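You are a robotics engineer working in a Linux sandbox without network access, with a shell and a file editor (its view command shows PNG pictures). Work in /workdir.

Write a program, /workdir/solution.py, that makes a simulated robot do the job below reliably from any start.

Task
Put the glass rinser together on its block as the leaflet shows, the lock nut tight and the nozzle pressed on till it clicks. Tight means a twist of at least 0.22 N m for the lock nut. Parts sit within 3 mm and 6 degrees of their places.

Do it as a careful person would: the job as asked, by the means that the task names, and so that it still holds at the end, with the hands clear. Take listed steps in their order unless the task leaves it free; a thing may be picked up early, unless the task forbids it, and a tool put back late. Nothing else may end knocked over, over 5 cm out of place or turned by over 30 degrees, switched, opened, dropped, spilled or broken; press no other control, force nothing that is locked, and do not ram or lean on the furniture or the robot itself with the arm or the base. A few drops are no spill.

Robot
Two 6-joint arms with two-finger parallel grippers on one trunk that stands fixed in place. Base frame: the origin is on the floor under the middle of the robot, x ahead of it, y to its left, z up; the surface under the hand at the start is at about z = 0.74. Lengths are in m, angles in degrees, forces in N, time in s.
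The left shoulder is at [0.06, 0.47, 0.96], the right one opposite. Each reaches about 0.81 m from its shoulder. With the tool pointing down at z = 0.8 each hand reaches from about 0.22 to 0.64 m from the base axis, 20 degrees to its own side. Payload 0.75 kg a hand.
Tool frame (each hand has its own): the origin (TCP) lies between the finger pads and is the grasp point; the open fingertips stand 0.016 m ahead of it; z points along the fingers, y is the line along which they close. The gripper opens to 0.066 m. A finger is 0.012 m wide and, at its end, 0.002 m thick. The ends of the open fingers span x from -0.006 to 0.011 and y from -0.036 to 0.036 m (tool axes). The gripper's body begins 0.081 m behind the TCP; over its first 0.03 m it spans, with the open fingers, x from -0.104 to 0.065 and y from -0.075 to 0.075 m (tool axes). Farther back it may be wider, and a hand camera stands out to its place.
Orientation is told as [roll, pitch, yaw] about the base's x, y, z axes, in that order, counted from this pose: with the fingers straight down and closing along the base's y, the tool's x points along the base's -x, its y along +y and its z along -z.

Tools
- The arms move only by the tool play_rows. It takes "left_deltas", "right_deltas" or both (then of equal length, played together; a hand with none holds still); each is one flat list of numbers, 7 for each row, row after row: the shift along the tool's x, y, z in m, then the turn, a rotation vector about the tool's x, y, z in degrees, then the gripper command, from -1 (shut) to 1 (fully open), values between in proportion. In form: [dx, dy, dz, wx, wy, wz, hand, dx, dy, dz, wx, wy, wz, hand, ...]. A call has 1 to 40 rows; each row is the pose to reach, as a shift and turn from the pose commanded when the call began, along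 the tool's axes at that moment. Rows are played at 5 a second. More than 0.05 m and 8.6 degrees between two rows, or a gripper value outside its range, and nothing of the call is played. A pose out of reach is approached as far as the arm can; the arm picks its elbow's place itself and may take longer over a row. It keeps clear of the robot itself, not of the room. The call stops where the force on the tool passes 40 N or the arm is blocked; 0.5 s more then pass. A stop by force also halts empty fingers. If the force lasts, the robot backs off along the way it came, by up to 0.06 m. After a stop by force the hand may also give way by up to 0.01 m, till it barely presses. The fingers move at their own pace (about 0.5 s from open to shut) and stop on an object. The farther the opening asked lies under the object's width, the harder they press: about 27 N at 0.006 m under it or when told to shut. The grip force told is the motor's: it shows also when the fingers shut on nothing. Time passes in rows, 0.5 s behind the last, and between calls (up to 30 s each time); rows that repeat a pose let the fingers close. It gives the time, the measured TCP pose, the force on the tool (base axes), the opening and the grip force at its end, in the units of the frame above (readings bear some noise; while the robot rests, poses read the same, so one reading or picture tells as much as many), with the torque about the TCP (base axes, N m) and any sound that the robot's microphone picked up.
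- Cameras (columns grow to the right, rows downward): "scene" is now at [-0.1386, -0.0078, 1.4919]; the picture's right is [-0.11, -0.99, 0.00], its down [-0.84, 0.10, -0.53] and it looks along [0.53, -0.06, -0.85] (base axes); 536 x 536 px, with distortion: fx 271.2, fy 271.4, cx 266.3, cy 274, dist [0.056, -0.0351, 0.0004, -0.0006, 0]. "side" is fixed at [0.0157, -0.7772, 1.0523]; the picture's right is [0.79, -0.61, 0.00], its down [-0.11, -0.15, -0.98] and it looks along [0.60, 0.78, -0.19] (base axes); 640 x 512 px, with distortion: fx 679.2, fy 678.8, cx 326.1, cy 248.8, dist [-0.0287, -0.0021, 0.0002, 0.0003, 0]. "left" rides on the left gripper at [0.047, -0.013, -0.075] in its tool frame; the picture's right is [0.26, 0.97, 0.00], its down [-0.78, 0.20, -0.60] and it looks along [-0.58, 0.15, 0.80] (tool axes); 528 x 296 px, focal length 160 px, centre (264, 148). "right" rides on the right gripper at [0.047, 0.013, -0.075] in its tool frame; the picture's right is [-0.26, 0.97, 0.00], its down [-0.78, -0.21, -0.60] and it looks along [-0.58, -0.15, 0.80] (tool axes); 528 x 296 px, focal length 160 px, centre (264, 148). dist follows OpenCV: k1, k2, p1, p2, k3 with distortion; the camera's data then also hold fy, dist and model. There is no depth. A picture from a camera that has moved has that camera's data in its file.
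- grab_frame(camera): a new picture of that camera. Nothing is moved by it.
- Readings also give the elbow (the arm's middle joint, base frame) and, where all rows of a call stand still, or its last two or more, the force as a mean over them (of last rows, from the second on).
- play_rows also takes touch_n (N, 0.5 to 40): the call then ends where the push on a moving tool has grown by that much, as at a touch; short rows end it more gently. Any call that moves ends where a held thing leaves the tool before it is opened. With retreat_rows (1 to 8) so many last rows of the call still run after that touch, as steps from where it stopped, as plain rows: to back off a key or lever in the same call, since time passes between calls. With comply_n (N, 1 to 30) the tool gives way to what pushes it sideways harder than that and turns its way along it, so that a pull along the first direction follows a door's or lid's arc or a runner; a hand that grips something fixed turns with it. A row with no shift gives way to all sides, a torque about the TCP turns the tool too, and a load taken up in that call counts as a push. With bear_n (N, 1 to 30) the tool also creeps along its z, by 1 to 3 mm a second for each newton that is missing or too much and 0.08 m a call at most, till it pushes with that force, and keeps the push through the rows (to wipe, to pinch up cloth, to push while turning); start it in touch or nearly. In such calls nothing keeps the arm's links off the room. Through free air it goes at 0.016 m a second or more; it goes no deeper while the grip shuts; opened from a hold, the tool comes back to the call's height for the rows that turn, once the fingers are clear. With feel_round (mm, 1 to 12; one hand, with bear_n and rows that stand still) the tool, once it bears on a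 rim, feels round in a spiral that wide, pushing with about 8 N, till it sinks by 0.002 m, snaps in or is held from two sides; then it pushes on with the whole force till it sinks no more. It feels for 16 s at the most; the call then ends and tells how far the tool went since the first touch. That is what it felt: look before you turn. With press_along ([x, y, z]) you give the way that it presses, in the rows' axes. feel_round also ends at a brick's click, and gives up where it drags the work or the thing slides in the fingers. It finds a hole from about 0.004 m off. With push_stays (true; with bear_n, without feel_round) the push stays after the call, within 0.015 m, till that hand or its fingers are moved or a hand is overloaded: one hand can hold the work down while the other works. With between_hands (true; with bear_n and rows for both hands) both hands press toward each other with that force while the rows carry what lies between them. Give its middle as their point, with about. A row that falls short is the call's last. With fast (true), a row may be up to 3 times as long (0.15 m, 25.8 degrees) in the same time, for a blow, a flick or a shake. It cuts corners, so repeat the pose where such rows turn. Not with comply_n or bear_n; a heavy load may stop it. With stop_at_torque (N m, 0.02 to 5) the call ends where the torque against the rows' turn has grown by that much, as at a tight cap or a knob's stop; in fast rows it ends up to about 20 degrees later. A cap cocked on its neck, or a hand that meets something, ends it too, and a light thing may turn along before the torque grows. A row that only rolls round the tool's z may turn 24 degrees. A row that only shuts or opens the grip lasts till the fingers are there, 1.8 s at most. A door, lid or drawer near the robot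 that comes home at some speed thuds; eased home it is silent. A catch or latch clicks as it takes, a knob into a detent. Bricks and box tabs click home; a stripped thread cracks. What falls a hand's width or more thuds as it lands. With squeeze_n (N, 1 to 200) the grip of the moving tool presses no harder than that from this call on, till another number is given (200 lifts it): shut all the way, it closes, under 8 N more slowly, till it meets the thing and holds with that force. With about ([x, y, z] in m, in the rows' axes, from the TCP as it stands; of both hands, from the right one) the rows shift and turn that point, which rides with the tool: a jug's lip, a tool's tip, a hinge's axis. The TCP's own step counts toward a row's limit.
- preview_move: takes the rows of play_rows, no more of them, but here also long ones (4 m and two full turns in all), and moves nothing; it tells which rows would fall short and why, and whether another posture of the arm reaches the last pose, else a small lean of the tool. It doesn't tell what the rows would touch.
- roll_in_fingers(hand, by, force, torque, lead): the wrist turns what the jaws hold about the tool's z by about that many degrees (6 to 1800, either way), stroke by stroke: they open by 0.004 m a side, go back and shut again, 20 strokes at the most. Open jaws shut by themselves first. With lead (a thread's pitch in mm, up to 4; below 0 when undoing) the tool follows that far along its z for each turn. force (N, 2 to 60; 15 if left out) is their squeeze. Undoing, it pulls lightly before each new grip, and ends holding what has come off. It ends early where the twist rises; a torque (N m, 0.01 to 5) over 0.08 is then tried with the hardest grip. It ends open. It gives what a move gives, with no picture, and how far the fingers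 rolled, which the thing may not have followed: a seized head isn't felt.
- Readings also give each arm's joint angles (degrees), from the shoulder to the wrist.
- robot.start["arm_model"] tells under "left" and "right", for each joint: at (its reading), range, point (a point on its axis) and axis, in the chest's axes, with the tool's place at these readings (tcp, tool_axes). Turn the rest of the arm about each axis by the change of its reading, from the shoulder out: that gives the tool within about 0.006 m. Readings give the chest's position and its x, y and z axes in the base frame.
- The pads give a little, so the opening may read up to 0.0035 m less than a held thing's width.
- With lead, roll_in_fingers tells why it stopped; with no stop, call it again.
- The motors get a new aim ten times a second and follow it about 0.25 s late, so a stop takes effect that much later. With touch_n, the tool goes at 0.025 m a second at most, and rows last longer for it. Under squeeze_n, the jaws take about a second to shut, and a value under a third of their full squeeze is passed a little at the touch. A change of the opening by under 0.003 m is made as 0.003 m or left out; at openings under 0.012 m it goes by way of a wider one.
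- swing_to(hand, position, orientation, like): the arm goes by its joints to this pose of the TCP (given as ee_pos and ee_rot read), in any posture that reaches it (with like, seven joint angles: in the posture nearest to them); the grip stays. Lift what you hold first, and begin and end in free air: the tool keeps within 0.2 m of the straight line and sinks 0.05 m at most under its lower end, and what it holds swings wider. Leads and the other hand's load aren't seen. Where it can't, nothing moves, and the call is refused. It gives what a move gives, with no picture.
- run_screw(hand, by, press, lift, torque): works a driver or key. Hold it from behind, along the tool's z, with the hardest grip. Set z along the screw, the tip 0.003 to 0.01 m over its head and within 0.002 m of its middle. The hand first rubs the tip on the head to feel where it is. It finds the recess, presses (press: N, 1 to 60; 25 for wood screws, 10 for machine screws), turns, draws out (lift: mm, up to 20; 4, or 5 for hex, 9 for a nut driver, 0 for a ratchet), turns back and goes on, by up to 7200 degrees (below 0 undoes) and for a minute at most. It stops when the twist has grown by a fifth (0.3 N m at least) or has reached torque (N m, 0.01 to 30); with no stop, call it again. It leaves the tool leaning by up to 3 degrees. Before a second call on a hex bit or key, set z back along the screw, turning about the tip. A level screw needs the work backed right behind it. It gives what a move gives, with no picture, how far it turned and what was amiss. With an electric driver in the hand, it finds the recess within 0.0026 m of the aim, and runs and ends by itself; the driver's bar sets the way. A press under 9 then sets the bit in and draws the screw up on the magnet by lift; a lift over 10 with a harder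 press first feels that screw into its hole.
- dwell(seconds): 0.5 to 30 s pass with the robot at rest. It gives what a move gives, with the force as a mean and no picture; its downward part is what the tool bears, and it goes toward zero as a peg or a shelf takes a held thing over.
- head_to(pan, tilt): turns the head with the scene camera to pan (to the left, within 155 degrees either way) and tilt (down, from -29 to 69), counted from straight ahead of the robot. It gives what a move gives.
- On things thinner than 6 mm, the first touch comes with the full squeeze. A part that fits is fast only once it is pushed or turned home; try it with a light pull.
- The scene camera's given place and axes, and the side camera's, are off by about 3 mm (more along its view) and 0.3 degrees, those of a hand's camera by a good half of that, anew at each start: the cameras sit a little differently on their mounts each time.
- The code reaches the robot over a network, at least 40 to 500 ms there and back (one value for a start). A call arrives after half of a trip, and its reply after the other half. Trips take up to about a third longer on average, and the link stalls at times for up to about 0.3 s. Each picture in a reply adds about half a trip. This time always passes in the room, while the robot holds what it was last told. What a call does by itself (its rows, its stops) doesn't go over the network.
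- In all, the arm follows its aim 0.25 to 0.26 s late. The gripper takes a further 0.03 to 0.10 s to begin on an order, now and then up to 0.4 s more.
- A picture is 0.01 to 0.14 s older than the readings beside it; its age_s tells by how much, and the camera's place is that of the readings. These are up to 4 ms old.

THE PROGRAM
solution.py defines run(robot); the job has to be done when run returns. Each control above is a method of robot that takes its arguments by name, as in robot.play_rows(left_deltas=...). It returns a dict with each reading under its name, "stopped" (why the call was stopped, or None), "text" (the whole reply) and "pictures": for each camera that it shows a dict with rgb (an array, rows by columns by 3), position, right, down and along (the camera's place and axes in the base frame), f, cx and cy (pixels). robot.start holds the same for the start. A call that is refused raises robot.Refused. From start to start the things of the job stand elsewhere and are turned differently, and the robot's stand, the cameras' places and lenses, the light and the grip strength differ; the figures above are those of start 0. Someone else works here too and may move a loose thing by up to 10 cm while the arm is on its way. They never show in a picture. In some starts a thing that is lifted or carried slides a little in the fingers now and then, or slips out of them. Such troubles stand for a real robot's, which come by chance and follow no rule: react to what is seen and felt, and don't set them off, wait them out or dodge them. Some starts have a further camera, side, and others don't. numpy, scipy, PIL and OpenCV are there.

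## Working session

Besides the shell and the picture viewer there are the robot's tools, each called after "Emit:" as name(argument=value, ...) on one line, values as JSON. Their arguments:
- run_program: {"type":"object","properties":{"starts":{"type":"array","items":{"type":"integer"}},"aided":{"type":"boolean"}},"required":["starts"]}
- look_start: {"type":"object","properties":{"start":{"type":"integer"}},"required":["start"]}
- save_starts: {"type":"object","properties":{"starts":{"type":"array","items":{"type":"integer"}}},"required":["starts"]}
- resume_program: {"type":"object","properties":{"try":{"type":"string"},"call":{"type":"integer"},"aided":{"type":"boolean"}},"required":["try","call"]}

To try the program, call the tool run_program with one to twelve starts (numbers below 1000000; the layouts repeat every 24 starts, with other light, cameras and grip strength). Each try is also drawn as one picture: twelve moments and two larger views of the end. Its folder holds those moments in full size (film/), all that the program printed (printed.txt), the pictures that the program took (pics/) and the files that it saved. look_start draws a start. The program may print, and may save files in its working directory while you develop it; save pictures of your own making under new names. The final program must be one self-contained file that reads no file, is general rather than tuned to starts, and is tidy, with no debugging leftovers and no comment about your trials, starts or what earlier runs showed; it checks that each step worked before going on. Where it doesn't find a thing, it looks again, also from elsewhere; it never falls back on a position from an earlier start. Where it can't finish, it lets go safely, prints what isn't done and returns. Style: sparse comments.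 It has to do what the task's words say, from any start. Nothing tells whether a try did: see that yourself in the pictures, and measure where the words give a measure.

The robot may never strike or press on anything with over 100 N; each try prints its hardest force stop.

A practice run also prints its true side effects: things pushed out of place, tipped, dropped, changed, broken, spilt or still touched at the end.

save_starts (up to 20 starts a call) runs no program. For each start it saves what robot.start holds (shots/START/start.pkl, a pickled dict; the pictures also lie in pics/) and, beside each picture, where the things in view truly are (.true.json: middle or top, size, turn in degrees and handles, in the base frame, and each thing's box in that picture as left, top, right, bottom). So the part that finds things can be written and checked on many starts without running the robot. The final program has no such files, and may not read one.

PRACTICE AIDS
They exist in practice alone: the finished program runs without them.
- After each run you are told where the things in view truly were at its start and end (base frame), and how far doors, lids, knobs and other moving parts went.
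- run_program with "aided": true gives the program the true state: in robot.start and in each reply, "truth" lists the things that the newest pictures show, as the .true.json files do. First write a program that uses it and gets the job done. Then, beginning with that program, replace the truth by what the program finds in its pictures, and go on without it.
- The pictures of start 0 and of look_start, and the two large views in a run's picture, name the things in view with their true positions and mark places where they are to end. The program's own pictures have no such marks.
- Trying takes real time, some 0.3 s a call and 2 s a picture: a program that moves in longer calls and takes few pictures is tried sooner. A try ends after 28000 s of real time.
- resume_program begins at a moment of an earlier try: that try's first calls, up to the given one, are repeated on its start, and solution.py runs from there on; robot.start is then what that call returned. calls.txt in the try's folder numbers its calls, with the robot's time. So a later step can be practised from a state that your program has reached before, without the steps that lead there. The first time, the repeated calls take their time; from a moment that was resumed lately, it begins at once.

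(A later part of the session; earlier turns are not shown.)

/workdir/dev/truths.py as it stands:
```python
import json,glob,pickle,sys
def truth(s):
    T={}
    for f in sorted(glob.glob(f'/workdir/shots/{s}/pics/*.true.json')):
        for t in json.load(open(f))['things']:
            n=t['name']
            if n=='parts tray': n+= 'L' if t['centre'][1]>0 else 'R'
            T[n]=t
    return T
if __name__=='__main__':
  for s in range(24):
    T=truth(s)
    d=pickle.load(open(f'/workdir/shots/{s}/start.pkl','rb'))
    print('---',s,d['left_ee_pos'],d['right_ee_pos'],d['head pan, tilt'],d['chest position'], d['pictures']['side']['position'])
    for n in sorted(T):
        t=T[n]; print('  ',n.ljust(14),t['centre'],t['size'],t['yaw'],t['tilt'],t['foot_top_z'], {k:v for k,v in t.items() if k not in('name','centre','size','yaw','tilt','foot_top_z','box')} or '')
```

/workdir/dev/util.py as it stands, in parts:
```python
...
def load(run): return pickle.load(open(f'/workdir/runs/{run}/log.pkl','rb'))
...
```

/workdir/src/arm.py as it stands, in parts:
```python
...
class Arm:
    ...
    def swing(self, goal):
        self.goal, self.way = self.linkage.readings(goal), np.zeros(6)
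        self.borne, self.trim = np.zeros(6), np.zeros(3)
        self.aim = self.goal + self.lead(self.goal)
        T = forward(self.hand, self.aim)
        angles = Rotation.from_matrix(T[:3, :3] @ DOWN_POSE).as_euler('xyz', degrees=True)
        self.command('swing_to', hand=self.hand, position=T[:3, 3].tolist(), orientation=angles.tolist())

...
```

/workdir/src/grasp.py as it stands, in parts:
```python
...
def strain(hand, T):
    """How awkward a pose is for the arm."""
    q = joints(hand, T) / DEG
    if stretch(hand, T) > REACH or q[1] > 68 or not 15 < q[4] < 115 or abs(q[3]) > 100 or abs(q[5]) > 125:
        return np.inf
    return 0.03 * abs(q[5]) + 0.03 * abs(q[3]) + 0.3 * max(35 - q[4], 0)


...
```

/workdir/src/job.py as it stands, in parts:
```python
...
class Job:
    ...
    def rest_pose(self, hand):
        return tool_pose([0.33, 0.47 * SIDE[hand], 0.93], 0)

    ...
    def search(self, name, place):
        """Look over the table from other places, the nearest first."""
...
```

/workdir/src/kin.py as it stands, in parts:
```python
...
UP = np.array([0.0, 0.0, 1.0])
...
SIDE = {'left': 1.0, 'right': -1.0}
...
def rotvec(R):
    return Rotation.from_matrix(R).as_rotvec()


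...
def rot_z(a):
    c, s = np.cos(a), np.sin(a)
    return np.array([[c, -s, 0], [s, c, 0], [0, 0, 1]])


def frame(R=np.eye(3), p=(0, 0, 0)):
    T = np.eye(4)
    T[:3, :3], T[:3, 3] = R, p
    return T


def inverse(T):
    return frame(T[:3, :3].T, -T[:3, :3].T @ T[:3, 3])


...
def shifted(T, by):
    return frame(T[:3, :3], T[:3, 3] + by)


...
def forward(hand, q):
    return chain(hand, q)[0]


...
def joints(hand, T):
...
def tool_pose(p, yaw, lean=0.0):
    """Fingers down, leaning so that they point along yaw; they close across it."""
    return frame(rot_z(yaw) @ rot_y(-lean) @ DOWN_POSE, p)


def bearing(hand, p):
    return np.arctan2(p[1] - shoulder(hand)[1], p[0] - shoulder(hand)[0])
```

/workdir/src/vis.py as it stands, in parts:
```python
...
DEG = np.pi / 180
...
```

```bash
cd /workdir/src; cat search.py; cat ../dev/sum.py; cat ../dev/boot.py
```

```text
# ---------------------------------------------------------------- finding things
# Red and blue against green, as logarithms, and how far each may be off.
HUES = {'teal': (-0.2, -0.02, 0.1, 0.08), 'wood': (0.15, -0.27, 0.07, 0.11), 'brass': (0.15, -0.68, 0.16, 0.36),
        'orange': (0.39, -0.35, 0.14, 0.14), 'red': (0.62, -0.11, 0.28, 0.11), 'blue': (-0.25, 0.18, 0.14, 0.11),
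        'black': (0, 0, 0.1, 0.1), 'white': (0, -0.03, 0.08, 0.1), 'steel': (-0.02, -0.01, 0.11, 0.1)}
# In the order of search: what is found first is left out of account afterwards.
COLOURS = {'block': 'wood', 'dish': 'white', 'star': 'blue', 'body': 'brass', 'nut': 'brass', 'washer': 'orange',
           'ball': 'red', 'seal': 'black', 'boot': 'black', 'plunger': 'white', 'nozzle': 'steel', 'spring': 'steel'}
LYING = {'body': 80, 'spring': 90, 'plunger': 90, 'boot': 90, 'nozzle': 90}
HEXAGONS = ('block', 'body')
PERCH = {'seal': 9 * MM, 'washer': 9 * MM, 'star': 12 * MM, 'ball': 8 * MM}
CELL, CELLS = 3 * MM, (167, 441)
BENCH = grid(*[(n // 2 * CELL, CELL) for n in CELLS], 0) + [0.5, 0, TABLE]


def upright(T):
    return T[2, 2] > 0.8


def heading(T):
    return np.arctan2(T[1, 0], T[0, 0])


def near(p, radius, points=BENCH):
    return np.linalg.norm(points[..., :2] - p[:2], axis=-1) < radius


def agreement(thing, views, others):
    sightings = [Sighting(view, thing, others) for view in views]
    return sum(s.agreement() * s.share for s in sightings) / (sum(s.share for s in sightings) + 0.1)


class Bench:
    """What is known of the things on the table."""

    def __init__(self):
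        self.things, self.whites, self.stack = {}, {}, ['block']

    def __getitem__(self, name):
        return self.things[name]

    def __iter__(self):
        return iter(list(self.things.values()))

    @property
    def trays(self):
        return [thing for thing in self if thing.shape is TRAY]

    def floor(self, points, without):
        """The height of what a loose part would stand on at these places."""
        z = np.full(len(points), TABLE)
        for tray in self.trays:
            z[(abs(apply(inverse(tray.pose), points)) < [0.1326, 0.1226, 1]).all(1)] += 4 * MM
        for name, top in (('block', 40 * MM), ('dish', 4 * MM)):
            if name in self.things and without not in (name, 'block') and not self[name].hand:
                foot = self[name].pose[:3, 3]
                z[np.linalg.norm((points - foot)[:, :2], axis=1) < 0.06] = foot[2] + top
        return z

    def ceiling(self, start, end):
        """A height that clears all that stands near this way."""
        way = np.linspace(start[:2], end[:2], 12)
        return max([apply(thing.pose, thing.shape.skin)[:, 2].max() for thing in self if thing.name in SHAPES and
                    not thing.hand and np.linalg.norm(way - thing.middle[:2], axis=1).min() < 0.15] + [TABLE + 0.06])

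    def obstacles(self, without):
        points = [apply(thing.pose, thing.shape.skin) for thing in self if thing is not without and not thing.hand]
        points += [apply(tray.pose, TRAY.skin * [0.977, 0.975, 1]) for tray in self.trays]
        return np.vstack(points + [apply(self['left tray'].pose, FITTINGS), apply(self['leaflet'].pose, CARD_FACE)])

    def hue(self, view, colour):
        if view.name not in self.whites:
            uv = view.project(BENCH[BENCH[:, 0] < 0.39][::7])
            white = np.median(sample(view.rgb, uv[sample(view.clear, uv, cv2.INTER_NEAREST) > 0]), 0)
            self.whites[view.name] = white / white.mean()
        r, g, b = np.log(view.rgb / self.whites[view.name] + 12).transpose(2, 0, 1)
        red, blue, red_spread, blue_spread = HUES[colour]
        return np.maximum(1 - 0.5 * ((r - g - red) / red_spread) ** 2 - 0.5 * ((b - g - blue) / blue_spread) ** 2, 0)

    def likeness(self, view, colour):
        """For each pixel, how much it looks like a part of this colour."""
        like = self.hue(view, colour)
        if colour in ('black', 'white', 'steel'):
            light = np.log(view.rgb.mean(2) + 12)
            light = (light - np.median(light[view.clear > 0])) * view.clear
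            if colour == 'black':
                return like * np.clip(-5 * light - 1.3, 0, 1)
            if colour == 'steel':
                return like * np.clip(np.sqrt(abs(cv2.cornerMinEigenVal(light, 7))) * 12 - 0.2, 0, 1)
            light -= cv2.medianBlur(np.clip(light * 100 + 128, 0, 255).astype(np.uint8), 51) / np.float32(100) - 1.28
            contrast = np.clip(10 * np.maximum(light, -0.3 * light) - 0.3, 0, 1)
            on_tray = np.zeros_like(view.clear)
            for tray in self.trays:
                view.hull(on_tray, apply(tray.pose, TRAY.skin * 0.97), 1)
            like *= np.maximum(contrast, on_tray)
        return like

    def evidence(self, name, views, explained):
        """A function that tells for sets of points (set, point, 3) how much they have the part's colour."""
        colour, maps = COLOURS[name], []
        for view in views:
            free = np.ones_like(view.clear)
            for thing in explained:
                pale = colour in ('white', 'steel') and thing.name not in ('block', 'dish')
                if thing.shape is not TRAY and (pale or COLOURS.get(thing.name, colour) == colour):
                    view.hull(free, apply(thing.placed(view), thing.shape.skin), 0)
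            free = cv2.erode(free, np.ones((5, 5), np.uint8)) * view.clear
            maps.append(np.dstack([self.likeness(view, colour) * free, free]).astype(np.float32))

        def weigh(points):
            total = np.zeros((len(points), 2))
            for view, both in zip(views, maps):
                far = np.linalg.norm(points[:, 0] - view.camera[:3, 3], axis=1)
                near = far < (0.45 if view.name in SIDE else 1.5)
                total[near] += sample(both, view.project(points[near])).mean(1)
            return total[:, 0] / (total[:, 1] + 0.5)
        return weigh

    def guesses(self, name, weigh, where):
        """The likeliest poses by colour, for each way that the part can rest."""
        shape = SHAPES[name]
        inside = shape.cloud(max(shape.radius, shape.height / 2) / 2.5, 3 * MM)
        rests = [np.eye(4)] + ([frame(p=UP * PERCH[name])] if name in PERCH else [])
        if name in LYING:
            lying = frame(rot_y(LYING[name] * DEG)) @ frame(p=-UP * shape.height / 2)
            rests.append(shifted(lying, -UP * apply(lying, shape.skin)[:, 2].min()))
        floor = np.c_[BENCH[:, :2], self.floor(BENCH, name)]
        for rest in rests:
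            rough, tilt = np.zeros(CELLS), not upright(rest)
            rough.flat[where] = weigh(floor[where, None] + apply(rest, UP * shape.height / 2))
            places = floor[np.argsort(-cv2.blur(rough, [2 * int(shape.radius / CELL) + 1] * 2), None)[:600]]
            yaws = range(0, 360, 15) if tilt else range(0, 72, 6) if name == 'star' else [0]
            rests = [frame(rot_z(yaw * DEG)) @ rest for yaw in yaws]
            merit = np.array([weigh(places[:, None] + apply(T, inside)) for T in rests])
            for _ in range(3):
                k, i = np.unravel_index(merit.argmax(), merit.shape)
                if merit[k, i] > 0.12:
                    yield shifted(rests[k], places[i])
                    if tilt:
                        yield shifted(rests[k - 12], places[i])
                merit[:, np.linalg.norm((places - places[i])[:, :2], axis=1) < max(shape.radius, 0.012)] = 0

    def fit(self, thing, views, span=4 * MM, rise=0.3 * MM, tilt=0.0):
        """Bring a thing from about its place onto its edges. Gives how well they agree."""
        spread = [3 * MM, 3 * MM, rise, tilt, tilt, 5 * DEG * (thing.name in ('star', 'leaflet') or not upright(thing.pose))]
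        thing.put(thing.pose, spread, frame(p=thing.middle))
        moves = grid((span, span / 7), (span, span / 7), 0, 0, 0, 0 if upright(thing.pose) else (12 * DEG, 4 * DEG))
        thing.motion.value = moves[sweep(thing, views, moves, self).argmax()]
        thing.put(thing.pose, spread, frame(p=thing.middle))
        adjust([(view, thing) for view in views], [thing.motion], (2, 1.5, 1.2), self)
        return agreement(thing, views, self)

    def turn(self, thing, views):
        """Find which way a hexagon is turned, by its straight edges alone."""
        levels = thing.shape.levels / MM
        corners = Shape(levels, thing.shape.lines / MM, faint=list(product(range(len(levels)), (0, 1))))
        tries = [Thing(thing.name, corners, thing.pose @ frame(rot_z(a * DEG))) for a in range(-30, 30)]
        others = [other for other in self if other is not thing]
        merit = np.array([sweep(t, views, np.zeros((1, 6)), others)[0] for t in tries])
        thing.put(tries[np.argmax(sum(np.roll(merit, k) for k in range(-2, 3)))].pose)

    def find(self, name, views, where, least):
        """Look for a part in these cells of the bench; keep it if that share of its edges shows."""
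        self.things.pop(name, None)
        later = list(COLOURS)[list(COLOURS).index(name):]
        weigh = self.evidence(name, views, [t for t in self if t.name not in later or t.name in self.stack])
        inside, best = SHAPES[name].cloud(4 * MM, 3 * MM), (0.04, None)
        self.tried = []  # dev
        for pose in self.guesses(name, weigh, where):
            thing = Thing(name, SHAPES[name], pose)
            edges = self.fit(thing, views, max(4 * MM, thing.shape.radius / 5))
            if name in HEXAGONS:
                self.turn(thing, views)
                edges = self.fit(thing, views)
            merit = edges ** 2 * weigh(apply(thing.pose, inside)[None])[0] * (1 if upright(pose) else 0.85)
            self.tried.append((edges, merit / max(edges, 1e-6) ** 2, thing))  # dev
            if edges > least and merit > best[0]:
                best = merit, thing
        if best[1]:
            self.things[name] = best[1]
        return best[1]

    def lay_out(self, view):
        """Trays, leaflet and block, from the head's picture."""
        self.things = {}
        cells = BENCH.reshape(*CELLS, 3) + UP * 6 * MM
        teal = (cv2.blur(sample(self.hue(view, 'teal'), view.project(cells)), (3, 3)) > 0.4).astype(np.uint8)
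        _, labels, stats, _ = cv2.connectedComponentsWithStats(cv2.morphologyEx(teal, cv2.MORPH_OPEN, np.ones((3, 3))))
        for label in 1 + np.flatnonzero(stats[1:, cv2.CC_STAT_AREA] > 2500):
            centre, _, angle = cv2.minAreaRect(cells[labels == label][:, :2].astype(np.float32))
            name = 'left tray' if centre[1] > 0 else 'right tray'
            self.things[name] = Thing(name, TRAY, frame(rot_z(wrap(angle, 90) * DEG), [*centre, TABLE]))
        leaflet = Thing('leaflet', LEAFLET, frame(p=[0.72, 0, TABLE]))
        moves = grid((0.06, 5 * MM), (0.3, 5 * MM), 0, 0, 0, (10 * DEG, 2 * DEG))
        leaflet.motion.value = moves[sweep(leaflet, [view], moves).argmax()]
        self.fit(leaflet, [view])
        self.things['leaflet'] = leaflet
        self.find('block', [view], BENCH[:, 0] < 0.72, 0.3)
        return len(self.things) == 4

    def calibrate(self, views):
        """Fit the arms' linkages to their pictures of the trays and the block. Gives how well each arm's agree."""
        marks, mine = self.trays + [self['block']], {hand: [v for v in views if v.name == hand] for hand in SIDE}
        unknowns = []
        for mark in marks:
            mark.put(mark.pose, [8 * MM, 8 * MM, 0, 0, 0, DEG * (mark.shape is TRAY)])
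        for hand in SIDE:
            linkage = mine[hand][0].arms[hand][0]
            adjust([(v, fingers_of(v)) for v in mine[hand]], [linkage.mount_error], (14, 10, 7, 5, 3, 2, 1.2))
            for view in mine[hand]:
                view.clear = view.uncovered()
            unknowns += [linkage.offsets, linkage.foot_error]
        adjust([(v, mark) for v in views for mark in marks], unknowns + [mark.motion for mark in marks],
               (24, 24, 16, 16, 12, 8, 6, 4, 3, 2), marks)
        self.turn(self['block'], views)
        self['block'].put(self['block'].pose, [8 * MM, 8 * MM, 0, 0, 0, 5 * DEG])
        adjust([(v, mark) for v in views for mark in marks], unknowns + [mark.motion for mark in marks], (2, 1.5, 1.2), marks)
        return [np.mean([agreement(mark, mine[hand], marks) for mark in marks]) for hand in SIDE]
# sum.py runprefix : one short report a try
from util import *
import re
N={'valve body':791,'valve ball':776,'valve spring':791,'plunger':827,'rubber seal':798,'drip dish':810,'fibre washer':805.5,'lock nut':813,'rubber boot':827,'press star':840,'spray nozzle':856}
for d in sorted(glob.glob(f'/workdir/runs/{sys.argv[1]}_start*'),key=lambda d:int(d.split('start')[1])):
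    n=int(d.split('start')[1]); txt=open(d+'/dev.txt').read().split('\n'); out=[]; tag=''
    for l in txt:
        if l.startswith('STATE'): tag=l.split()[1]
        if l.startswith('MISHAP'): out.append(f'{tag}: {l[7:55]}')
        elif 'Error' in l: out.append(l[:100])
        elif re.match(r'\s+!',l) and 'snap' not in l and 'torque grew' not in l: out.append(tag+l[2:75])
        elif l.startswith('CAUGHT'): out.append(l)
        elif l.startswith('  lifted?'): out.append('nosnap')
        elif l.startswith('  search'): out.append('search')
        elif l.startswith('  moved'): out.append(l.strip())
    print(f'== {n} (L{n%24}) {txt[-2]} | '+open(d+'/printed.txt').read()[:110].strip()); 
    o=[]
    for x in out:
        if o and o[-1][0]==x: o[-1][1]+=1
        else: o.append([x,1])
    if o: print('   '+'; '.join(x+(f' x{k}' if k>1 else '') for x,k in o)[:int(sys.argv[2]) if len(sys.argv)>2 else 600])
from util import *
for d in sorted(glob.glob(f'/workdir/runs/{sys.argv[1]}_start*')):
    run=os.path.basename(d); T={}; out=[]; last=None; lt=None
    for i,(n,k,r,note) in enumerate(load(run)):
        for t in r.get('truth',[]): T[t['name']]=t
        b=T.get('rubber boot'); u=T.get('lock nut')
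        if n=='grab_frame' and b and u and .82<b['centre'][2]<.834 and abs(b['centre'][1]-u['centre'][1])<.004:
            key=(round(b['centre'][2]*1e3)-800,b['tilt'],int(wrap(b['yaw']-u['yaw'],36)))
            tag=note['tag'].rstrip('+')
            if last is None or key[0]!=last[0] or abs(key[1]-last[1])>2 or abs(key[2]-last[2])>2:
                out.append(('' if tag==lt else tag[:6]+' ')+'%d/t%d/y%d/p%d'%(*key,T['plunger']['tilt'])); last=key; lt=tag
    if out: print(run[9:],' '.join(out[:9]))
```

```bash
cd /workdir/dev; python3 sum.py 040 500; python3 boot.py 040; cd ../runs; for s in 85 89 88 86; do echo == $s; grep -E "flats|crossed" 040_start$s/dev.txt | cut -c1-260; done
```

```text
== 84 (L12) wall 574 sim 455.2 | Stopped: the body is not in the fingers. Not done: fit the body, fit the ball, fit the spring, fit the plunger
   body ! 68 stopped in row 5 (left hand): the held thing left the tool; the com; body: stopped in row 5 (left hand): the held thing lef; body_held ! 89 stopped in row 12 (left hand): the held thing left the tool; the co; body_held: stopped in row 12 (left hand): the held thing le; body_held ! 109 left hand out of reach, approached as far as the arm can: row 33 (; body_held ! 111 left hand out of reach, approached as far as the arm can: row 7 (r; body_held ! 112 left hand out of reach, approached a
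== 85 (L13) wall 1541 sim 1295.4 | 
   search x2; put_the_block_back ! 589 right hand out of reach, approached as far as the arm can: row 31 
== 86 (L14) wall 2521 sim 2011.7 | 
   nut ! 288 stopped in row 5 (left hand): the held thing left the tool; the co; nut: stopped in row 5 (left hand): the held thing lef; tighten_the_nut: no flats are to be felt x4; search x3; put_the_block_back ! 1018 left hand out of reach, approached as far as the arm can: row 31 
== 87 (L15) wall 886 sim 772.0 | Stopped: the seal is nowhere to be seen. Not done: fit the seal, fit the dish, fit the washer, fit the nut, ti
   CAUGHT body x2; seal_held: the seal is not in its place; search x18
== 88 (L16) wall 1838 sim 1505.9 | 
   seat_the_boot: no flats are to be felt; put_the_block_back ! 695 left hand out of reach, approached as far as the arm can: row 31 (
== 89 (L17) wall 1460 sim 1177.2 | 
   CAUGHT plunger; moved? nozzle; search; put_the_block_back ! 584 right hand out of reach, approached as far as the arm can: row 30 
== 90 (L18) wall 1982 sim 1528.0 | Stopped: the boot is not in the fingers. Not done: seat the boot, fit the star, fit the nozzle, stand the nozz
   CAUGHT plunger; moved? nozzle; CAUGHT dish; tighten_the_nut: no flats are to be felt; boot: the boot has been moved; seat_the_boot: the boot is not in the fingers x5
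== 91 (L19) wall 1622 sim 1360.7 | 
   CAUGHT body; seal_held: the seal is not in its place; seal_held+: the seal is not in its place; seal_held++: the seal is not in its place; search x2; put_the_block_back ! 636 left hand out of reach, approached as far as the arm can: row 31 (
== 92 (L20) wall 1056 sim 951.3 | Stopped: the seal is nowhere to be seen. Not done: fit the seal, fit the dish, fit the washer, fit the nut, ti
   body: the body has been moved; CAUGHT body x7; body_held: the body catches on the block; seal_held: the seal is not in its place; search x18
== 93 (L21) wall 1208 sim 959.0 | Stopped: the nut is not in the fingers. Not done: tighten the nut, fit the boot, seat the boot, fit the star,
   CAUGHT dish x7; dish_held: the dish catches on the body; CAUGHT dish x3; nut ! 398 stopped in row 5 (left hand): the held thing left the tool; the co; nut: stopped in row 5 (left hand): the held thing lef; nut_held: the nut has slipped out; tighten_the_nut: the nut is not in the fingers x5
== 94 (L22) wall 1685 sim 1384.7 | 
   search; CAUGHT body x5; plunger_held: the plunger is not in its place; search; put_the_block_back ! 710 left hand out of reach, approached as far as the arm can: row 31 (
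== 95 (L23) wall 1134 sim 870.9 | Stopped: the body catches on the block. Not done: fit the body, fit the ball, fit the spring, fit the plunger,
   body_held ! 70 stopped in row 10 (left hand): the held thing left the tool; the co; body_held: stopped in row 10 (left hand): the held thing le; body_held+ ! 101 left hand out of reach, approached as far as the arm can: row 3 (r; body_held+ ! 103 left hand out of reach, approached as far as the arm can: row 2 (r; body_held+ ! 105 left hand out of reach, approached as far as the arm can: row 2 (r; body_held+ ! 113 left hand out of reach, approached as far as the arm can: row 1 (r; CAUGHT body x7;
85 boot_h 33/t1/y-9/p5 27/t6/y-9/p1 star 27/t4/y1/p2 star_h 27/t0/y1/p3 stand_ 24/t1/y0/p3
86 boot_h 33/t2/y4/p3 27/t0/y4/p3 star 27/t2/y-10/p4 star_h 27/t5/y-10/p2 27/t0/y-10/p4 put_th 27/t0/y-13/p3
88 boot_h 32/t1/y9/p3 27/t7/y9/p2 star 27/t0/y14/p3
89 boot_h 27/t0/y14/p3 star 26/t7/y5/p0 star_h 27/t1/y3/p1 stand_ 24/t0/y0/p3
91 boot_h 32/t2/y12/p2 27/t0/y12/p3 star 27/t0/y-17/p3 star_h 27/t6/y-16/p2 27/t3/y-18/p2 nozzle 27/t0/y-17/p2
94 boot_h 33/t3/y10/p6 27/t4/y9/p1 star 27/t2/y-13/p4 star_h 27/t5/y-12/p0 nozzle 27/t0/y-12/p1 stand_ 27/t4/y-10/p2
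== 85
  flats [37.  37.5 37.5 37.5 37.5 37.5 37.2 35.7 36.7 35.5] -9 8
  flats [25.  25.  25.  25.3 25.5 25.7 26.5 26.  25.3 25. ] -5 2
  crossed <nut [346, 5, 813] [807, 819] t0 y-157.0> <boot [345, 5, 827] [817, 836] t4 y24.0>
== 89
  flats [36.  37.5 37.5 37.5 37.5 37.5 37.8 37.8 37.8 36. ] -0 -4
  flats [25.5 26.1 25.8 25.5 26.7 27.3 25.8 25.5 25.2] 8 8
  crossed <nut [338, 2, 813] [807, 819] t0 y85.0> <boot [338, 2, 826] [816, 836] t7 y-126.0>
== 88
  flats [35.3 35.3 35.6 36.4 36.4 36.7 36.4 36.  35.6 35.3] 1 15
MISHAP no flats are to be felt
  flats [25.6 24.8 24.8 24.8 25.2 25.6 25.9 25.9 25.9 25.6 25.2 24.8] 1 1
  crossed <nut [344, 6, 813] [807, 819] t0 y117.0> <boot [343, 5, 827] [819, 835] t0 y95.0>
== 86
MISHAP no flats are to be felt
MISHAP no flats are to be felt
MISHAP no flats are to be felt
MISHAP no flats are to be felt
  flats [36.4 35.6 37.1 37.3 37.3 37.3 37.6 37.8 36.2 35.5] -17 4
  flats [26.1 26.6 26.3 25.6 25.7 25.6 25.7 25.4 25.9 26.1 26.1 26.1 25.9 25.4] 6 6
  crossed <nut [330, 13, 813] [807, 819] t0 y31.0> <boot [330, 12, 827] [818, 835] t2 y93.0>
```

```bash
cd /workdir/runs; for s in 84 95; do echo == $s; awk '/^STATE body/{p=1} p' 040_start$s/dev.txt | grep -v settle | cut -c1-220 | head -42; done; cat ../dev/mk.py ../src/devtail.py
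```

```text
== 84
STATE body 51 t 144.5
  stack block 0.6089 at [345   4 760] err [-0.3  0.2  0.9] tilt 0/0 yawerr 1
  found body at [454 323 765] err [-1.2  0.7  0.4] tilt 0/0 yawerr 1 81,59 32,48 36,38L
  hold cost 0.01273 clear, slant, lean, q5, opening, pad 27.91 0 0 -0.4245 37 [ 0.  0. 37.]
  over body 0.7491 at [454 323 765] err [-1.2  0.6  0.4] tilt 0/0 yawerr 1
  at body 0.6654 at [454 323 765] err [-1.1  0.6  0.4] tilt 0/0 yawerr 1
  grip 24.4 22.9
   ! 68 stopped in row 5 (left hand): the held thing left the tool; the commanded pose is now the measured one
MISHAP stopped in row 5 (left hand): the held thing left the tool; the commanded pose is now the measured one
  SEATED? body [21.6 14.  12.3 11.4  8.4 10. ] high 1.394 at [453 322 765] err [-110.3 -320.2   27.4] tilt 3/0 yawerr 25
  stack block 0.63 at [345   4 760] err [-0.5  0.3  0.9] tilt 0/0 yawerr -0
  found body at [453 322 765] err [-1.   1.3  0. ] tilt 0/0 yawerr -1 76,59 38,37L 37,36L
  hold cost 0.01449 clear, slant, lean, q5, opening, pad 27.41 0 0 0.483 37 [ 0.  0. 37.]
  over body 0.759 at [453 322 765] err [-1.1  1.2  0. ] tilt 0/0 yawerr -1
  at body 0.6658 at [453 322 765] err [-1.1  1.3  0. ] tilt 0/0 yawerr -1
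  grip 24.4 22.8
  in hand [-0.1 -0.   0.7  0.1  1.1  0. ] 0.7244 at [452 322 788] err [-1.6  1.5 -0.4] tilt 2/1 yawerr -1
STATE body_held 88 t 242
   ! 89 stopped in row 12 (left hand): the held thing left the tool; the commanded pose is now the measured one
MISHAP stopped in row 12 (left hand): the held thing left the tool; the commanded pose is now the measured one
  SEATED? body [21.5 14.2 11.9 10.7  6.5  7.7] high 1.659 at [362 197 759] err [ -19.2 -195.4   33.6] tilt 3/79 yawerr -11
  stack block 0.6 at [345   4 760] err [-0.3  0.4  0.9] tilt 0/0 yawerr -0
  NOT found body <body [362, 197, 759] [728, 791] t79 y-74.0>
  found body at [362 197 759] err [-0.9  0.7  0.9] tilt 80/79 yawerr 19 69,49L 39,43L 30,51
  hold cost 16.06 clear, slant, lean, q5, opening, pad 34.57 40.01 40 44.45 37 [-0.  0. 37.]
   ! 109 left hand out of reach, approached as far as the arm can: row 33 (row 33: the arm would meet the robot's body; short by 0.013 m and 0.0 degrees)
  over body 0.6257 at [362 197 759] err [-1.4  1.4  0.9] tilt 80/79 yawerr 19
   ! 111 left hand out of reach, approached as far as the arm can: row 7 (row 7: the arm would meet the robot's body; short by 0.006 m and 1.0 degrees)
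   ! 112 left hand out of reach, approached as far as the arm can: row 1 (row 1: the arm would meet the robot's body; short by 0.004 m and 0.0 degrees)
   ! 113 left hand out of reach, approached as far as the arm can: row 1 (row 1: the arm would meet the robot's body; short by 0.007 m and 0.0 degrees)
   ! 114 left hand out of reach, approached as far as the arm can: row 1 (row 1: the arm would meet the robot's body; short by 0.007 m and 0.0 degrees)
   ! 115 left hand out of reach, approached as far as the arm can: row 1 (row 1: the arm would meet the robot's body; short by 0.007 m and 0.0 degrees)
   ! 116 left hand out of reach, approached as far as the arm can: row 1 (row 1: the arm would meet the robot's body; short by 0.007 m and 0.0 degrees)
  at body 0.5758 at [362 197 759] err [-1.4  1.2  0.9] tilt 80/79 yawerr 19
  grip 0 18
MISHAP the body is not in the fingers
   ! 120 left hand out of reach, approached as far as the arm can: row 1 (row 1: the arm would meet the robot's body; short by 0.01 m and 0.0 degrees)
  SEATED? body [18.8 13.8 15.4  9.8 10.3  8.5] high -0.2897 at [362 197 759] err [ -19.1 -195.6   31.7] tilt 1/79 yawerr -10
  stack block 0.6222 at [345   4 760] err [-0.8  0.2  0.9] tilt 0/0 yawerr 1
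  found body at [362 197 759] err [-0.8  0.8  0.8] tilt 80/79 yawerr 18 71,49L 41,41L 32,49
  hold cost 16.07 clear, slant, lean, q5, opening, pad 34.68 40.01 40 44.29 37 [-0. -0. 37.]
   ! 132 left hand out of reach, approached as far as the arm can: row 34 (row 34: the arm would meet the robot's body; short by 0.005 m and 0.0 degrees)
== 95
STATE body 51 t 152.6
  stack block 0.7949 at [338   1 760] err [ 3.3  1.5 -0.6] tilt 0/0 yawerr -2
  found body at [423 180 769] err [2.4 1.7 1. ] tilt 0/0 yawerr -1 72,58 29,39L 30,32L
  hold cost 0.03804 clear, slant, lean, q5, opening, pad 26.41 0 0 -1.268 37 [ 0. -0. 37.]
  over body 0.7816 at [423 180 769] err [2.5 1.7 1. ] tilt 0/0 yawerr -1
  at body 0.5402 at [423 180 769] err [2.1 1.6 1. ] tilt 0/0 yawerr -1
  grip 24.2 25.5
  in hand [-0.9  0.1  2.4  0.2  0.8 -0. ] 0.6797 at [423 179 791] err [ 2.6  1.9 -0.9] tilt 1/0 yawerr -2
STATE body_held 69 t 204.2
   ! 70 stopped in row 10 (left hand): the held thing left the tool; the commanded pose is now the measured one
MISHAP stopped in row 10 (left hand): the held thing left the tool; the commanded pose is now the measured one
  SEATED? body [17.8  9.2  9.8  7.   5.9  5.8] high 0.7699 at [377  95 759] err [-38.1 -95.5  32.8] tilt 2/84 yawerr -4
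  stack block 0.8343 at [338   1 760] err [ 2.9  1.3 -0.6] tilt 0/0 yawerr 0
  NOT found body <body [377, 95, 759] [728, 790] t84 y-31.0> 24,29 26,23L 24,26L
  found body at [377  95 759] err [1.2 1.  0.6] tilt 80/84 yawerr 13 52,52L 32,49L 28,59
  hold cost 20.46 clear, slant, lean, q5, opening, pad 3.852 25.02 55 -125.4 37 [ 0.  0. 37.]
  over body 0.4124 at [377  95 759] err [1.9 0.4 0.6] tilt 80/84 yawerr 10
  at body 0.3892 at [377  95 759] err [1.6 0.7 0.6] tilt 80/84 yawerr 15
  grip 23.9 22.8
  in hand [-2.5  0.2  1.4 -0.  -4.3 -0. ] 0.5223 at [377  92 784] err [3.4 3.  0.3] tilt 84/84 yawerr 26
STATE body_held+ 99 t 301.9
   ! 101 left hand out of reach, approached as far as the arm can: row 3 (row 3: the arm would meet the robot's body; short by 0.009 m and 1.0 degrees)
  in hand [-0.2  0.  -0.5 -0.8 -0.1 -0. ] 0.5942 at [339  -4 850] err [3.  2.  0.1] tilt 1/1 yawerr -5
   ! 103 left hand out of reach, approached as far as the arm can: row 2 (row 2: the arm would meet the robot's body; short by 0.009 m and 0.0 degrees)
  in hand [-0.3 -0.  -0.6 -0.7 -0.1 -0. ] 0.5772 at [340  -6 845] err [2.7 2.6 0. ] tilt 2/2 yawerr -5
   ! 105 left hand out of reach, approached as far as the arm can: row 2 (row 2: the arm would meet the robot's body; short by 0.006 m and 1.0 degrees)
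   ! 113 left hand out of reach, approached as far as the arm can: row 1 (row 1: the arm would meet the robot's body; short by 0.003 m and 0.0 degrees)
  in hand [-0.3  0.  -0.6 -0.8 -0.4 -0. ] 0.6131 at [340   2 841] err [2.6 2.  0.3] tilt 2/2 yawerr -4
  down 4 short 40.27 [ 1.7  2.3 40.2] [-1.6, 6.6, -0.1]
CAUGHT body
  in hand [-0.2  0.  -0.4 -0.9 -0.3 -0. ] 0.5908 at [340   2 849] err [ 3.2  1.6 -1. ] tilt 1/1 yawerr -4
  in hand [-0.4 -0.1  2.2  0.1  0.4 -0. ] 0.6131 at [340   2 839] err [2.5 2.2 0.1] tilt 0/1 yawerr -5
  down 4 short 38.13 [ 2.3  1.2 40.8] [-1.0, 6.5, -0.7]
CAUGHT body
  in hand [-0.4 -0.1  2.4  0.1  0.3 -0. ] 0.6297 at [340   2 847] err [3.1 2.2 0.1] tilt 1/1 yawerr -5
  in hand [-0.3 -0.   2.5 -0.1  0.1 -0. ] 0.6053 at [341   2 842] err [3.1 2.5 0.7] tilt 2/2 yawerr -5
  down 4 short 41.73 [ 3.5  2.  41.8] [-0.3, 5.4, 0.5]
CAUGHT body
  in hand [-0.4 -0.1  2.4  0.2  0.3 -0. ] 0.6048 at [341   3 849] err [2.5 2.4 0.2] tilt 1/1 yawerr -5
  in hand [-0.3 -0.1  2.4  0.1  0.3 -0. ] 0.5965 at [341   2 842] err [ 2.6  2.5 -0.5] tilt 2/2 yawerr -5
  down 4 short 40.55 [ 2.   2.3 40.6] [-1.6, 4.6, 0.3]
CAUGHT body
import sys,pickle,base64
# mk.py [@run:tag] [until=tag] [+extra]
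files='kin vis shapes search arm grasp devlog job devtail'.split()+[a[1:] for a in sys.argv[1:] if a[0]=='+']
s=''.join(open(f'/workdir/src/{f}.py').read() for f in files)
for a in sys.argv[1:]:
    if a[0]=='@':
        run,tag=a[1:].split(':'); b=pickle.load(open(f'/workdir/runs/{run}/states.pkl','rb'))[tag]
        s=s.replace('STATE = None','STATE = pickle.loads(base64.b64decode(%r))'%base64.b64encode(b)); print('resume',run,'call',pickle.loads(b)['call']+len(open(f'/workdir/runs/{run}/calls.txt').readlines())-len(pickle.load(open(f'/workdir/runs/{run}/log.pkl','rb')))+1)
    if a.startswith('until='): s=s.replace('UNTIL = None','UNTIL = %r'%a[6:])
open('/workdir/solution.py','w').write(s); compile(s,'solution','exec')

# dev tail
def off(t, view=None):
    P = t.placed(view) if view else t.pose; T = TRUTH.get(t.name)
    if not T: return ''
    m = apply(P, UP * t.shape.height / 2 + [.0045 * (t.name == 'star'), 0, 0]); s = 'at %s err %s tilt %.0f/%s' % (np.round(np.array(T['centre']) * 1e3).astype(int), ((m - T['centre']) * 1e3).round(1), np.degrees(np.arccos(np.clip(P[2, 2], -1, 1))), T['tilt'])
    return s + (' yawerr %.0f' % wrap(heading(P) / DEG - T['yaw'], 60) if t.name in HEXAGONS else '')
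def report(b, n):
    say('  found' if n in b.things else '  NOT found', n, off(b[n]) if n in b.things else tr(n), *['%d,%d%s' % (e * 100, c * 100, '' if upright(t.pose) else 'L') for e, c, t in sorted(b.tried, key=lambda x: -x[0] ** 2 * x[1])[:3]])
def _keep(s, tag):
    tag = tag.replace('fit the ', '').replace(' ', '_'); s.robot.note['tag'] = tag; b = s.bench
    while tag in s.robot.states: tag += '+'
    s.robot.states[tag] = pickle.dumps(dict(call=len(s.robot.log) - 1, tag=tag, things={t.name: (t.pose, t.hand) for t in b}, whites=b.whites, stack=b.stack, hand=s.arm.hand, truth=TRUTH,
        job={k: v for k, v in s.__dict__.items() if k not in ('robot', 'bench', 'arms', 'arm', 'held', 'stack_views')},
        arms={h: dict(d={k: v for k, v in a.__dict__.items() if k not in ('robot', 'linkage')}, m=a.linkage.told_mount, v=[a.linkage.offsets.value, a.linkage.foot_error.value, a.linkage.mount_error.value]) for h, a in s.arms.items()}))
    say('STATE', tag, len(s.robot.log) - 1, 't', s.arm.reply['time_s']); s.robot.save()
    if tag == UNTIL: raise SystemExit
def _restore(s, S):
    b = s.bench; TRUTH.update(S['truth'])
    for h, d in S['arms'].items():
        a = s.arms[h]; a.__dict__.update(d['d']); a.linkage = l = Linkage(h, d['m']); l.offsets.value, l.foot_error.value, l.mount_error.value = d['v']
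    for n, (P, h) in S['things'].items():
        t = b.things[n] = Thing(n, SHAPES.get(n, LEAFLET if n == 'leaflet' else TRAY), P, h)
        if h: s.held = t
    b.whites, b.stack, s.arm = S['whites'], S['stack'], s.arms[S['hand']]; s.__dict__.update(S['job'])
def _resume(s, todo):
    global JOB
    JOB = s
    if not STATE: return todo
    _restore(s, STATE); tag = STATE['tag'].rstrip('+').replace('_held', '').replace('click', 'nozzle')
    return todo[[t[0].replace('fit the ', '').replace(' ', '_') for t in todo].index(tag):]
Job.keep, Job.resume = _keep, _resume
if STATE:
    def _arm(s, robot, hand): s.robot, s.hand, s.snapped = robot, hand, False
    Arm.__init__ = _arm
UNTIL = None
_run = run
def run(robot):
    robot = Logged(robot)
    try:
        _run(robot)
    except SystemExit: pass
    except Exception: say(traceback.format_exc()); print('CRASH')
    finally: robot.save()
```

```bash
cd /workdir/src; cat > exp22.py <<'E'

def _run(robot):
    job = Job(robot); rng = np.random.default_rng(int(robot.start['left_ee_pos'][0]*1e4)); out=[]
    for hand, arm in job.arms.items():
        arm.swing(job.rest_pose(hand))
    for hand, arm in job.arms.items():
        start = forward(hand, arm.aim); n=0
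        while n < 250:
            p = np.array([rng.uniform(.24,.46), rng.uniform(-.12,.5)*SIDE[hand], rng.uniform(.75,.88)])
            T = tool_pose(p, bearing(hand,p)+rng.uniform(-90,90)*DEG, rng.uniform(10,62)*DEG) @ frame(rot_z(rng.choice([0,0,np.pi,rng.uniform(-3,3)])))
            if strain(hand,T)==np.inf: continue
            rows=[]
            for P in (shifted(T,UP*.12+[.08,0,0]),T):
                s=inverse(start)@P; rows+=[*s[:3,3],*np.degrees(rotvec(s[:3,:3])),0]
            try: r=robot.r.preview_move(**{hand+'_deltas':[float(v) for v in rows]})
            except robot.Refused as e: r={'text':'REF '+str(e)}
            out.append((hand,T,{k:v for k,v in r.items() if k!='pictures'})); n+=1
    pickle.dump(out,open('prev.pkl','wb'))
E
python3 ../dev/mk.py +exp22
```

```text
(no output)
```

Emit:
run_program(starts=[84,85], aided=true)

```text
start 84: the program ran to its end; ended at 35 s after 502 calls; force stops 0; side effects: none; picture: runs/041_start84/film.png
truly, at the start (base frame, m): holding block middle [0.496, -0.068, 0.76], turned -85.0 degrees; valve body middle [0.454, 0.323, 0.765], turned -111.0 degrees; valve ball middle [0.492, 0.159, 0.75], turned 134.0 degrees; valve spring middle [0.563, 0.229, 0.753], turned 156.0 degrees; plunger middle [0.527, 0.314, 0.767], turned 16.0 degrees; rubber seal middle [0.538, 0.157, 0.755], turned -90.0 degrees; drip dish middle [0.593, -0.315, 0.754], turned -90.0 degrees; fibre washer middle [0.538, 0.079, 0.754], turned -90.0 degrees; rubber boot middle [0.511, 0.259, 0.752], turned -90.0 degrees; press star middle [0.472, -0.223, 0.76], turned -90.0 degrees; lock nut middle [0.648, 0.216, 0.75], turned 85.0 degrees; spray nozzle middle [0.463, -0.335, 0.756], turned -90.0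 degrees; parts tray middle [0.538, 0.155, 0.748], turned -90.0 degrees; parts tray middle [0.538, -0.275, 0.751], turned -90.0 degrees
truly, at the end (base frame, m): holding block middle [0.496, -0.068, 0.76], turned -85.0 degrees; valve body middle [0.454, 0.323, 0.765], turned -111.0 degrees; valve ball middle [0.492, 0.159, 0.75], turned 134.0 degrees; valve spring middle [0.563, 0.229, 0.753], turned 156.0 degrees; plunger middle [0.527, 0.314, 0.767], turned 16.0 degrees; rubber seal middle [0.538, 0.157, 0.755], turned -90.0 degrees; drip dish middle [0.593, -0.315, 0.754], turned -90.0 degrees; fibre washer middle [0.538, 0.079, 0.754], turned -90.0 degrees; rubber boot middle [0.511, 0.259, 0.752], turned -90.0 degrees; press star middle [0.472, -0.223, 0.76], turned -90.0 degrees; lock nut middle [0.648, 0.216, 0.75], turned 85.0 degrees; spray nozzle middle [0.463, -0.335, 0.756], turned -90.0 degrees; parts tray middle [0.538, -0.275, 0.751], turned -90.0 degrees; parts tray middle [0.538, 0.155, 0.748], turned -90.0 degrees

start 85: the program ran to its end; ended at 107 s after 502 calls; force stops 0; side effects: none; picture: runs/041_start85/film.png
truly, at the start (base frame, m): holding block middle [0.489, -0.062, 0.76], turned -81.0 degrees; valve body middle [0.403, 0.316, 0.765], turned 1.0 degrees; valve ball middle [0.453, 0.308, 0.746], turned -164.0 degrees; valve spring middle [0.416, 0.249, 0.753], turned 47.0 degrees; plunger middle [0.547, 0.323, 0.767], turned -56.0 degrees; rubber seal middle [0.538, 0.157, 0.755], turned -90.0 degrees; drip dish middle [0.593, -0.315, 0.754], turned -90.0 degrees; fibre washer middle [0.538, 0.079, 0.754], turned -90.0 degrees; rubber boot middle [0.486, 0.225, 0.752], turned 43.0 degrees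; press star middle [0.472, -0.223, 0.76], turned -90.0 degrees; lock nut middle [0.61, 0.133, 0.75], turned -108.0 degrees; spray nozzle middle [0.463, -0.335, 0.756], turned -90.0 degrees; parts tray middle [0.538, -0.275, 0.751], turned -90.0 degrees; parts tray middle [0.538, 0.155, 0.748], turned -90.0 degrees
truly, at the end (base frame, m): holding block middle [0.489, -0.062, 0.76], turned -81.0 degrees; valve body middle [0.403, 0.316, 0.765], turned 1.0 degrees; valve ball middle [0.453, 0.308, 0.746], turned -164.0 degrees; valve spring middle [0.416, 0.249, 0.753], turned 47.0 degrees; plunger middle [0.547, 0.323, 0.767], turned -56.0 degrees; rubber seal middle [0.538, 0.157, 0.755], turned -90.0 degrees; drip dish middle [0.593, -0.315, 0.754], turned -90.0 degrees; fibre washer middle [0.538, 0.079, 0.754], turned -90.0 degrees; rubber boot middle [0.486, 0.225, 0.752], turned 43.0 degrees; press star middle [0.472, -0.223, 0.76], turned -90.0 degrees; lock nut middle [0.61, 0.133, 0.75], turned -108.0 degrees; spray nozzle middle [0.463, -0.335, 0.756], turned -90.0 degrees; parts tray middle [0.538, -0.275, 0.751], turned -90.0 degrees; parts tray middle [0.538, 0.155, 0.748], turned -90.0 degrees
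```

```bash
cd /workdir/dev; cat > prev.py <<'E'
from core import *
import re, collections
D=sum([pickle.load(open(f'/workdir/runs/041_start{s}/prev.pkl','rb')) for s in (84,85)],[])
c=collections.Counter(re.sub(r'[-\d.]+','#',r['text'])[:260] for h,T,r in D)
for k,v in c.most_common(8): print(v,repr(k))
print(D[0][2].keys())
E
head -c 600 core.py; python3 prev.py
```

```text
from util import *
import truths
for _f in ('vis','shapes','search'): exec(compile(open(f'/workdir/src/{_f}.py').read(),f'/workdir/src/{_f}.py','exec'))
NAMES={'holding block':'block','valve body':'body','valve ball':'ball','valve spring':'spring','plunger':'plunger','rubber seal':'seal','drip dish':'dish','fibre washer':'washer','lock nut':'nut','rubber boot':'boot','press star':'star','spray nozzle':'nozzle','parts trayL':'trayL','parts trayR':'trayR'}
def linkages(start):
    out={}
    for h in SIDE:
        am=start['arm_model'][h]; T=frame(np.array(am['tool_axes']).T,np.array(am['tcp'])+818 'every row is in reach'
28 'right hand would fall short: row # (row #: the arm is stretched; short by # m and # degrees; another posture of the arm reaches the last pose)'
22 'left hand would fall short: row # (row #: the arm is stretched; short by # m and # degrees; another posture of the arm reaches the last pose)'
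22 'right hand would fall short: row #, # (row #: joint # at its end (# is at the shoulder); short by # m and # degrees; another posture of the arm reaches the last pose)'
21 'left hand would fall short: row #, # (row #: joint # at its end (# is at the shoulder); short by # m and # degrees; another posture of the arm reaches the last pose)'
21 "right hand would fall short: row # (row #: the arm would meet the robot's body; short by # m and # degrees; no clear posture reaches the last pose from here; it does with the tool turned by [#, #, #] degrees about the base axes)"
17 "left hand would fall short: row # (row #: the arm would meet the robot's body; short by # m and # degrees; no clear posture reaches the last pose from here; it does with the tool turned by [#, #, #] degrees about the base axes)"
15 'right hand would fall short: row #, # (row #: the arm is stretched; short by # m and # degrees; another posture of the arm reaches the last pose)'
dict_keys(['stopped', 'text', 'every row is in reach', 'truth'])
```

```bash
cd /workdir/dev; cat >> prev.py <<'E'
print()
bad=[(h,T,r['text']) for h,T,r in D if "robot's body" in r['text']]
good=[(h,T) for h,T,r in D if r['text'].startswith('every')]
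def pts(T): return np.array([T[:3,3]-d*T[:3,2] for d in (0.1,0.2)])
for h,T,t in bad[:40]:
    print(h[0],(T[:3,3]*1e3).round(),(pts(T)*1e3).round().ravel(),np.degrees(joints(h,T)).round(), re.search(r'short by ([\d.]+)',t).group(1))
E
python3 prev.py | tail -40
```

```text
dict_keys(['stopped', 'text', 'every row is in reach', 'truth'])

l [265. 424. 855.] [ 231.  454.  944.  196.  483. 1033.] [  6. -22. 162. -44.  28. -97.] 0.011
l [297. 354. 809.] [240. 332. 888. 183. 309. 967.] [-53.   8. 152.  79.  37.  33.] 0.019
l [301. 220. 826.] [220. 202. 881. 139. 183. 937.] [-75.  24. 132.  77.  58.  28.] 0.051
l [257. 313. 771.] [199. 297. 852. 142. 281. 932.] [-66.  18. 151.  84.  36.  18.] 0.06
l [258. 349. 822.] [213. 290. 888. 168. 231. 955.] [-66.  17. 140.  48.  62. -52.] 0.015
l [254.  79. 800.] [199.  61. 882. 145.  43. 963.] [ -79.   35.   99.   42.   59. -124.] 0.012
l [273. 238. 818.] [194. 230. 878. 114. 222. 938.] [-78.  20. 141.  82.  53.  24.] 0.053
l [ 242. -119.  783.] [208. -87. 871. 175. -55. 960.] [-78.  52.  66.  23.  41.   7.] 0.023
l [252. -12. 830.] [177.  11. 892. 101.  33. 954.] [ -85.   37.   98.   73.   50. -121.] 0.009
r [261. 106. 807.] [181.  79. 860. 100.  53. 913.] [ 86.  55.  71. -73.  55. 113.] 0.037
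r [ 286. -394.  814.] [ 229. -365.  891.  172. -337.  968.] [ 50.   5. 158. -82.  39. -28.] 0.019
r [ 263. -203.  758.] [ 244. -189.  855.  224. -175.  952.] [ 61.  25. 123. -24.  36. -89.] 0.012
r [ 279. -394.  796.] [ 243. -352.  880.  207. -311.  964.] [ 47.  10. 149. -58.  40. -32.] 0.014
r [258.  79. 814.] [185.  58. 879. 112.  38. 945.] [ 84.  48.  76. -61.  53. 107.] 0.02
r [303. -56. 752.] [243. -25. 825. 183.   6. 898.] [ 76.  51.  81. -46.  67. -51.] 0.05
r [ 242. -425.  810.] [ 219. -413.  906.  195. -401. 1003.] [ 27. -10. 161. -33.  23.  33.] 0.008
r [ 307. -192.  758.] [ 268. -176.  849.  230. -160.  940.] [ 61.  29. 120. -44.  37. -60.] 0.025
r [330.  80. 784.] [256.  55. 847. 183.  30. 910.] [ 76.  53.  74. -69.  45. -41.] 0.023
r [299.  87. 836.] [249.  25. 897. 199. -36. 958.] [ 72.  38.  94. -99.  17. -17.] 0.005
r [ 257. -489.  835.] [ 225. -558.  900.  194. -627.  966.] [-50.   9. 151.  53.  60.  21.] 0.01
r [260. -33. 798.] [201. -16. 877. 142.   1. 956.] [ 80.  42.  87. -43.  64. 120.] 0.016
r [ 282. -322.  795.] [ 210. -297.  859.  138. -272.  924.] [ 68.  21. 150. -84.  50. -13.] 0.066
r [ 274. -483.  844.] [ 234. -450.  930.  194. -416. 1015.] [ 22. -15. 162. -60.  32. -66.] 0.006
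r [251. 103. 765.] [226.  74. 858. 201.  46. 950.] [ 75.  52.  67. -14.  42.  35.] 0.011
r [ 313. -387.  828.] [ 250. -361.  901.  187. -335.  974.] [ 47.   4. 156. -88.  40. -30.] 0.008
l [318.  -5. 782.] [252.  13. 855. 186.  31. 927.] [-74.  42.  93.  66.  39.  26.] 0.037
l [242. -39. 758.] [246.   5. 848. 250.  50. 937.] [-66.  42.  92. -31.  26.  55.] 0.012
l [267. 499. 793.] [204. 542. 858. 141. 586. 922.] [ 55.  20. 163. -93.  50.   4.] 0.072
l [261. 450. 864.] [199. 506. 919. 137. 562. 974.] [ 50.  -4. 168. -78.  58. -18.] 0.047
l [240. 197. 764.] [247. 223. 861. 253. 249. 957.] [-49.  19. 133. -36.  22.  88.] 0.003
l [246. 316. 834.] [171. 290. 894.  95. 265. 955.] [ -80.   12.  151.   69.   57. -109.] 0.015
l [324. 266. 797.] [264. 244. 874. 204. 222. 951.] [-60.  20. 135.  70.  42.  39.] 0.023
l [304. 137. 784.] [227.  97. 834. 151.  56. 883.] [-78.  45. 101.  60.  74.  35.] 0.044
r [ 253. -304.  785.] [ 202. -269.  864.  152. -234.  943.] [ 69.  18. 142. -56.  46. -27.] 0.047
r [245. -84. 758.] [ 236. -109.  855.  228. -133.  951.] [ 64.  29. 114.   5.  21. -12.] 0.015
r [ 306. -202.  770.] [ 270. -185.  862.  235. -168.  954.] [ 60.  26. 121. -39.  38. -62.] 0.012
r [ 257. -431.  802.] [ 221. -461.  890.  185. -491.  978.] [-10.  -5. 167.  94.  21.  40.] 0.056
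r [ 293. -343.  802.] [ 235. -321.  880.  177. -298.  958.] [ 56.  11. 151. -80.  38.   8.] 0.007
```

```bash
cd /workdir/dev; cat > prev.py <<'E'
from core import *
import re, collections
from scipy.optimize import differential_evolution
D=sum([pickle.load(open(f'/workdir/runs/041_start{s}/prev.pkl','rb')) for s in (84,85)],[])
S=[(h,T,float(re.search(r'short by ([\d.]+)',r['text']).group(1)) if 'body' in r['text'] else 0,'body' in r['text']) for h,T,r in D if "robot's body" in r['text'] or r['text'].startswith('every')]
Q=np.degrees([joints(h,T) for h,T,_,_ in S]); Ts=np.array([s[1] for s in S]); bad=np.array([s[3] for s in S]); sh=np.array([s[2] for s in S])
print(len(S),bad.sum())
def pred(v):
    x0,x1,y,z0,z1,X,Z,q2=v
    C=np.array(list(product((x0,x1),(-y,y),(z0,z1))))*1e-3
    W=np.einsum('nij,kj->nki',Ts[:,:3,:3],C)+Ts[:,None,:3,3]
    return ((W[...,0]<X*1e-3)&(W[...,2]<Z*1e-3)).any(1)|(Q[:,2]>q2)
def cost(v):
    p=pred(v); return 6*(bad&~p).sum()+(p&~bad).sum()
r=differential_evolution(cost,[(-120,0),(0,100),(0,100),(-300,-100),(-150,0),(50,300),(800,1100),(140,175)],seed=1,maxiter=200,popsize=20,tol=0)
p=pred(r.x); print(r.x.round(),(bad&~p).sum(),(p&~bad).sum())
for i in np.flatnonzero(bad&~p): print(S[i][0][0],(Ts[i,:3,3]*1e3).round(),Q[i].round(),sh[i])
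for d in (0,.03,.06,.1,.15,.2):
    P=Ts[:,:3,3]-d*Ts[:,:3,2]
    best=min(((6*(bad&~p).sum()+(p&~bad).sum(),(bad&~p).sum(),(p&~bad).sum(),k,X) for k in np.arange(0,2,.1) for X in np.arange(.1,.4,.003) for p in [(P[:,0]+k*(P[:,2]-.85)<X)|(Q[:,2]>155)]))
    print(d,best)
E
python3 prev.py; ls ../start0/pics
```

```text
856 38
[ -58.   15.   49. -141.  -97.  194.  878.  161.] 0 12
0 (133, 10, 73, 0.9, 0.23500000000000013)
0.03 (106, 5, 76, 1.0, 0.2530000000000001)
0.06 (79, 3, 61, 1.0, 0.2620000000000001)
0.1 (69, 2, 57, 1.2000000000000002, 0.28600000000000014)
0.15 (69, 0, 69, 1.4000000000000001, 0.3340000000000002)
0.2 (85, 1, 79, 1.2000000000000002, 0.3610000000000002)
000_left.json
000_left.png
000_right.json
000_right.png
000_scene.json
000_scene.png
000_side.json
000_side.png
```

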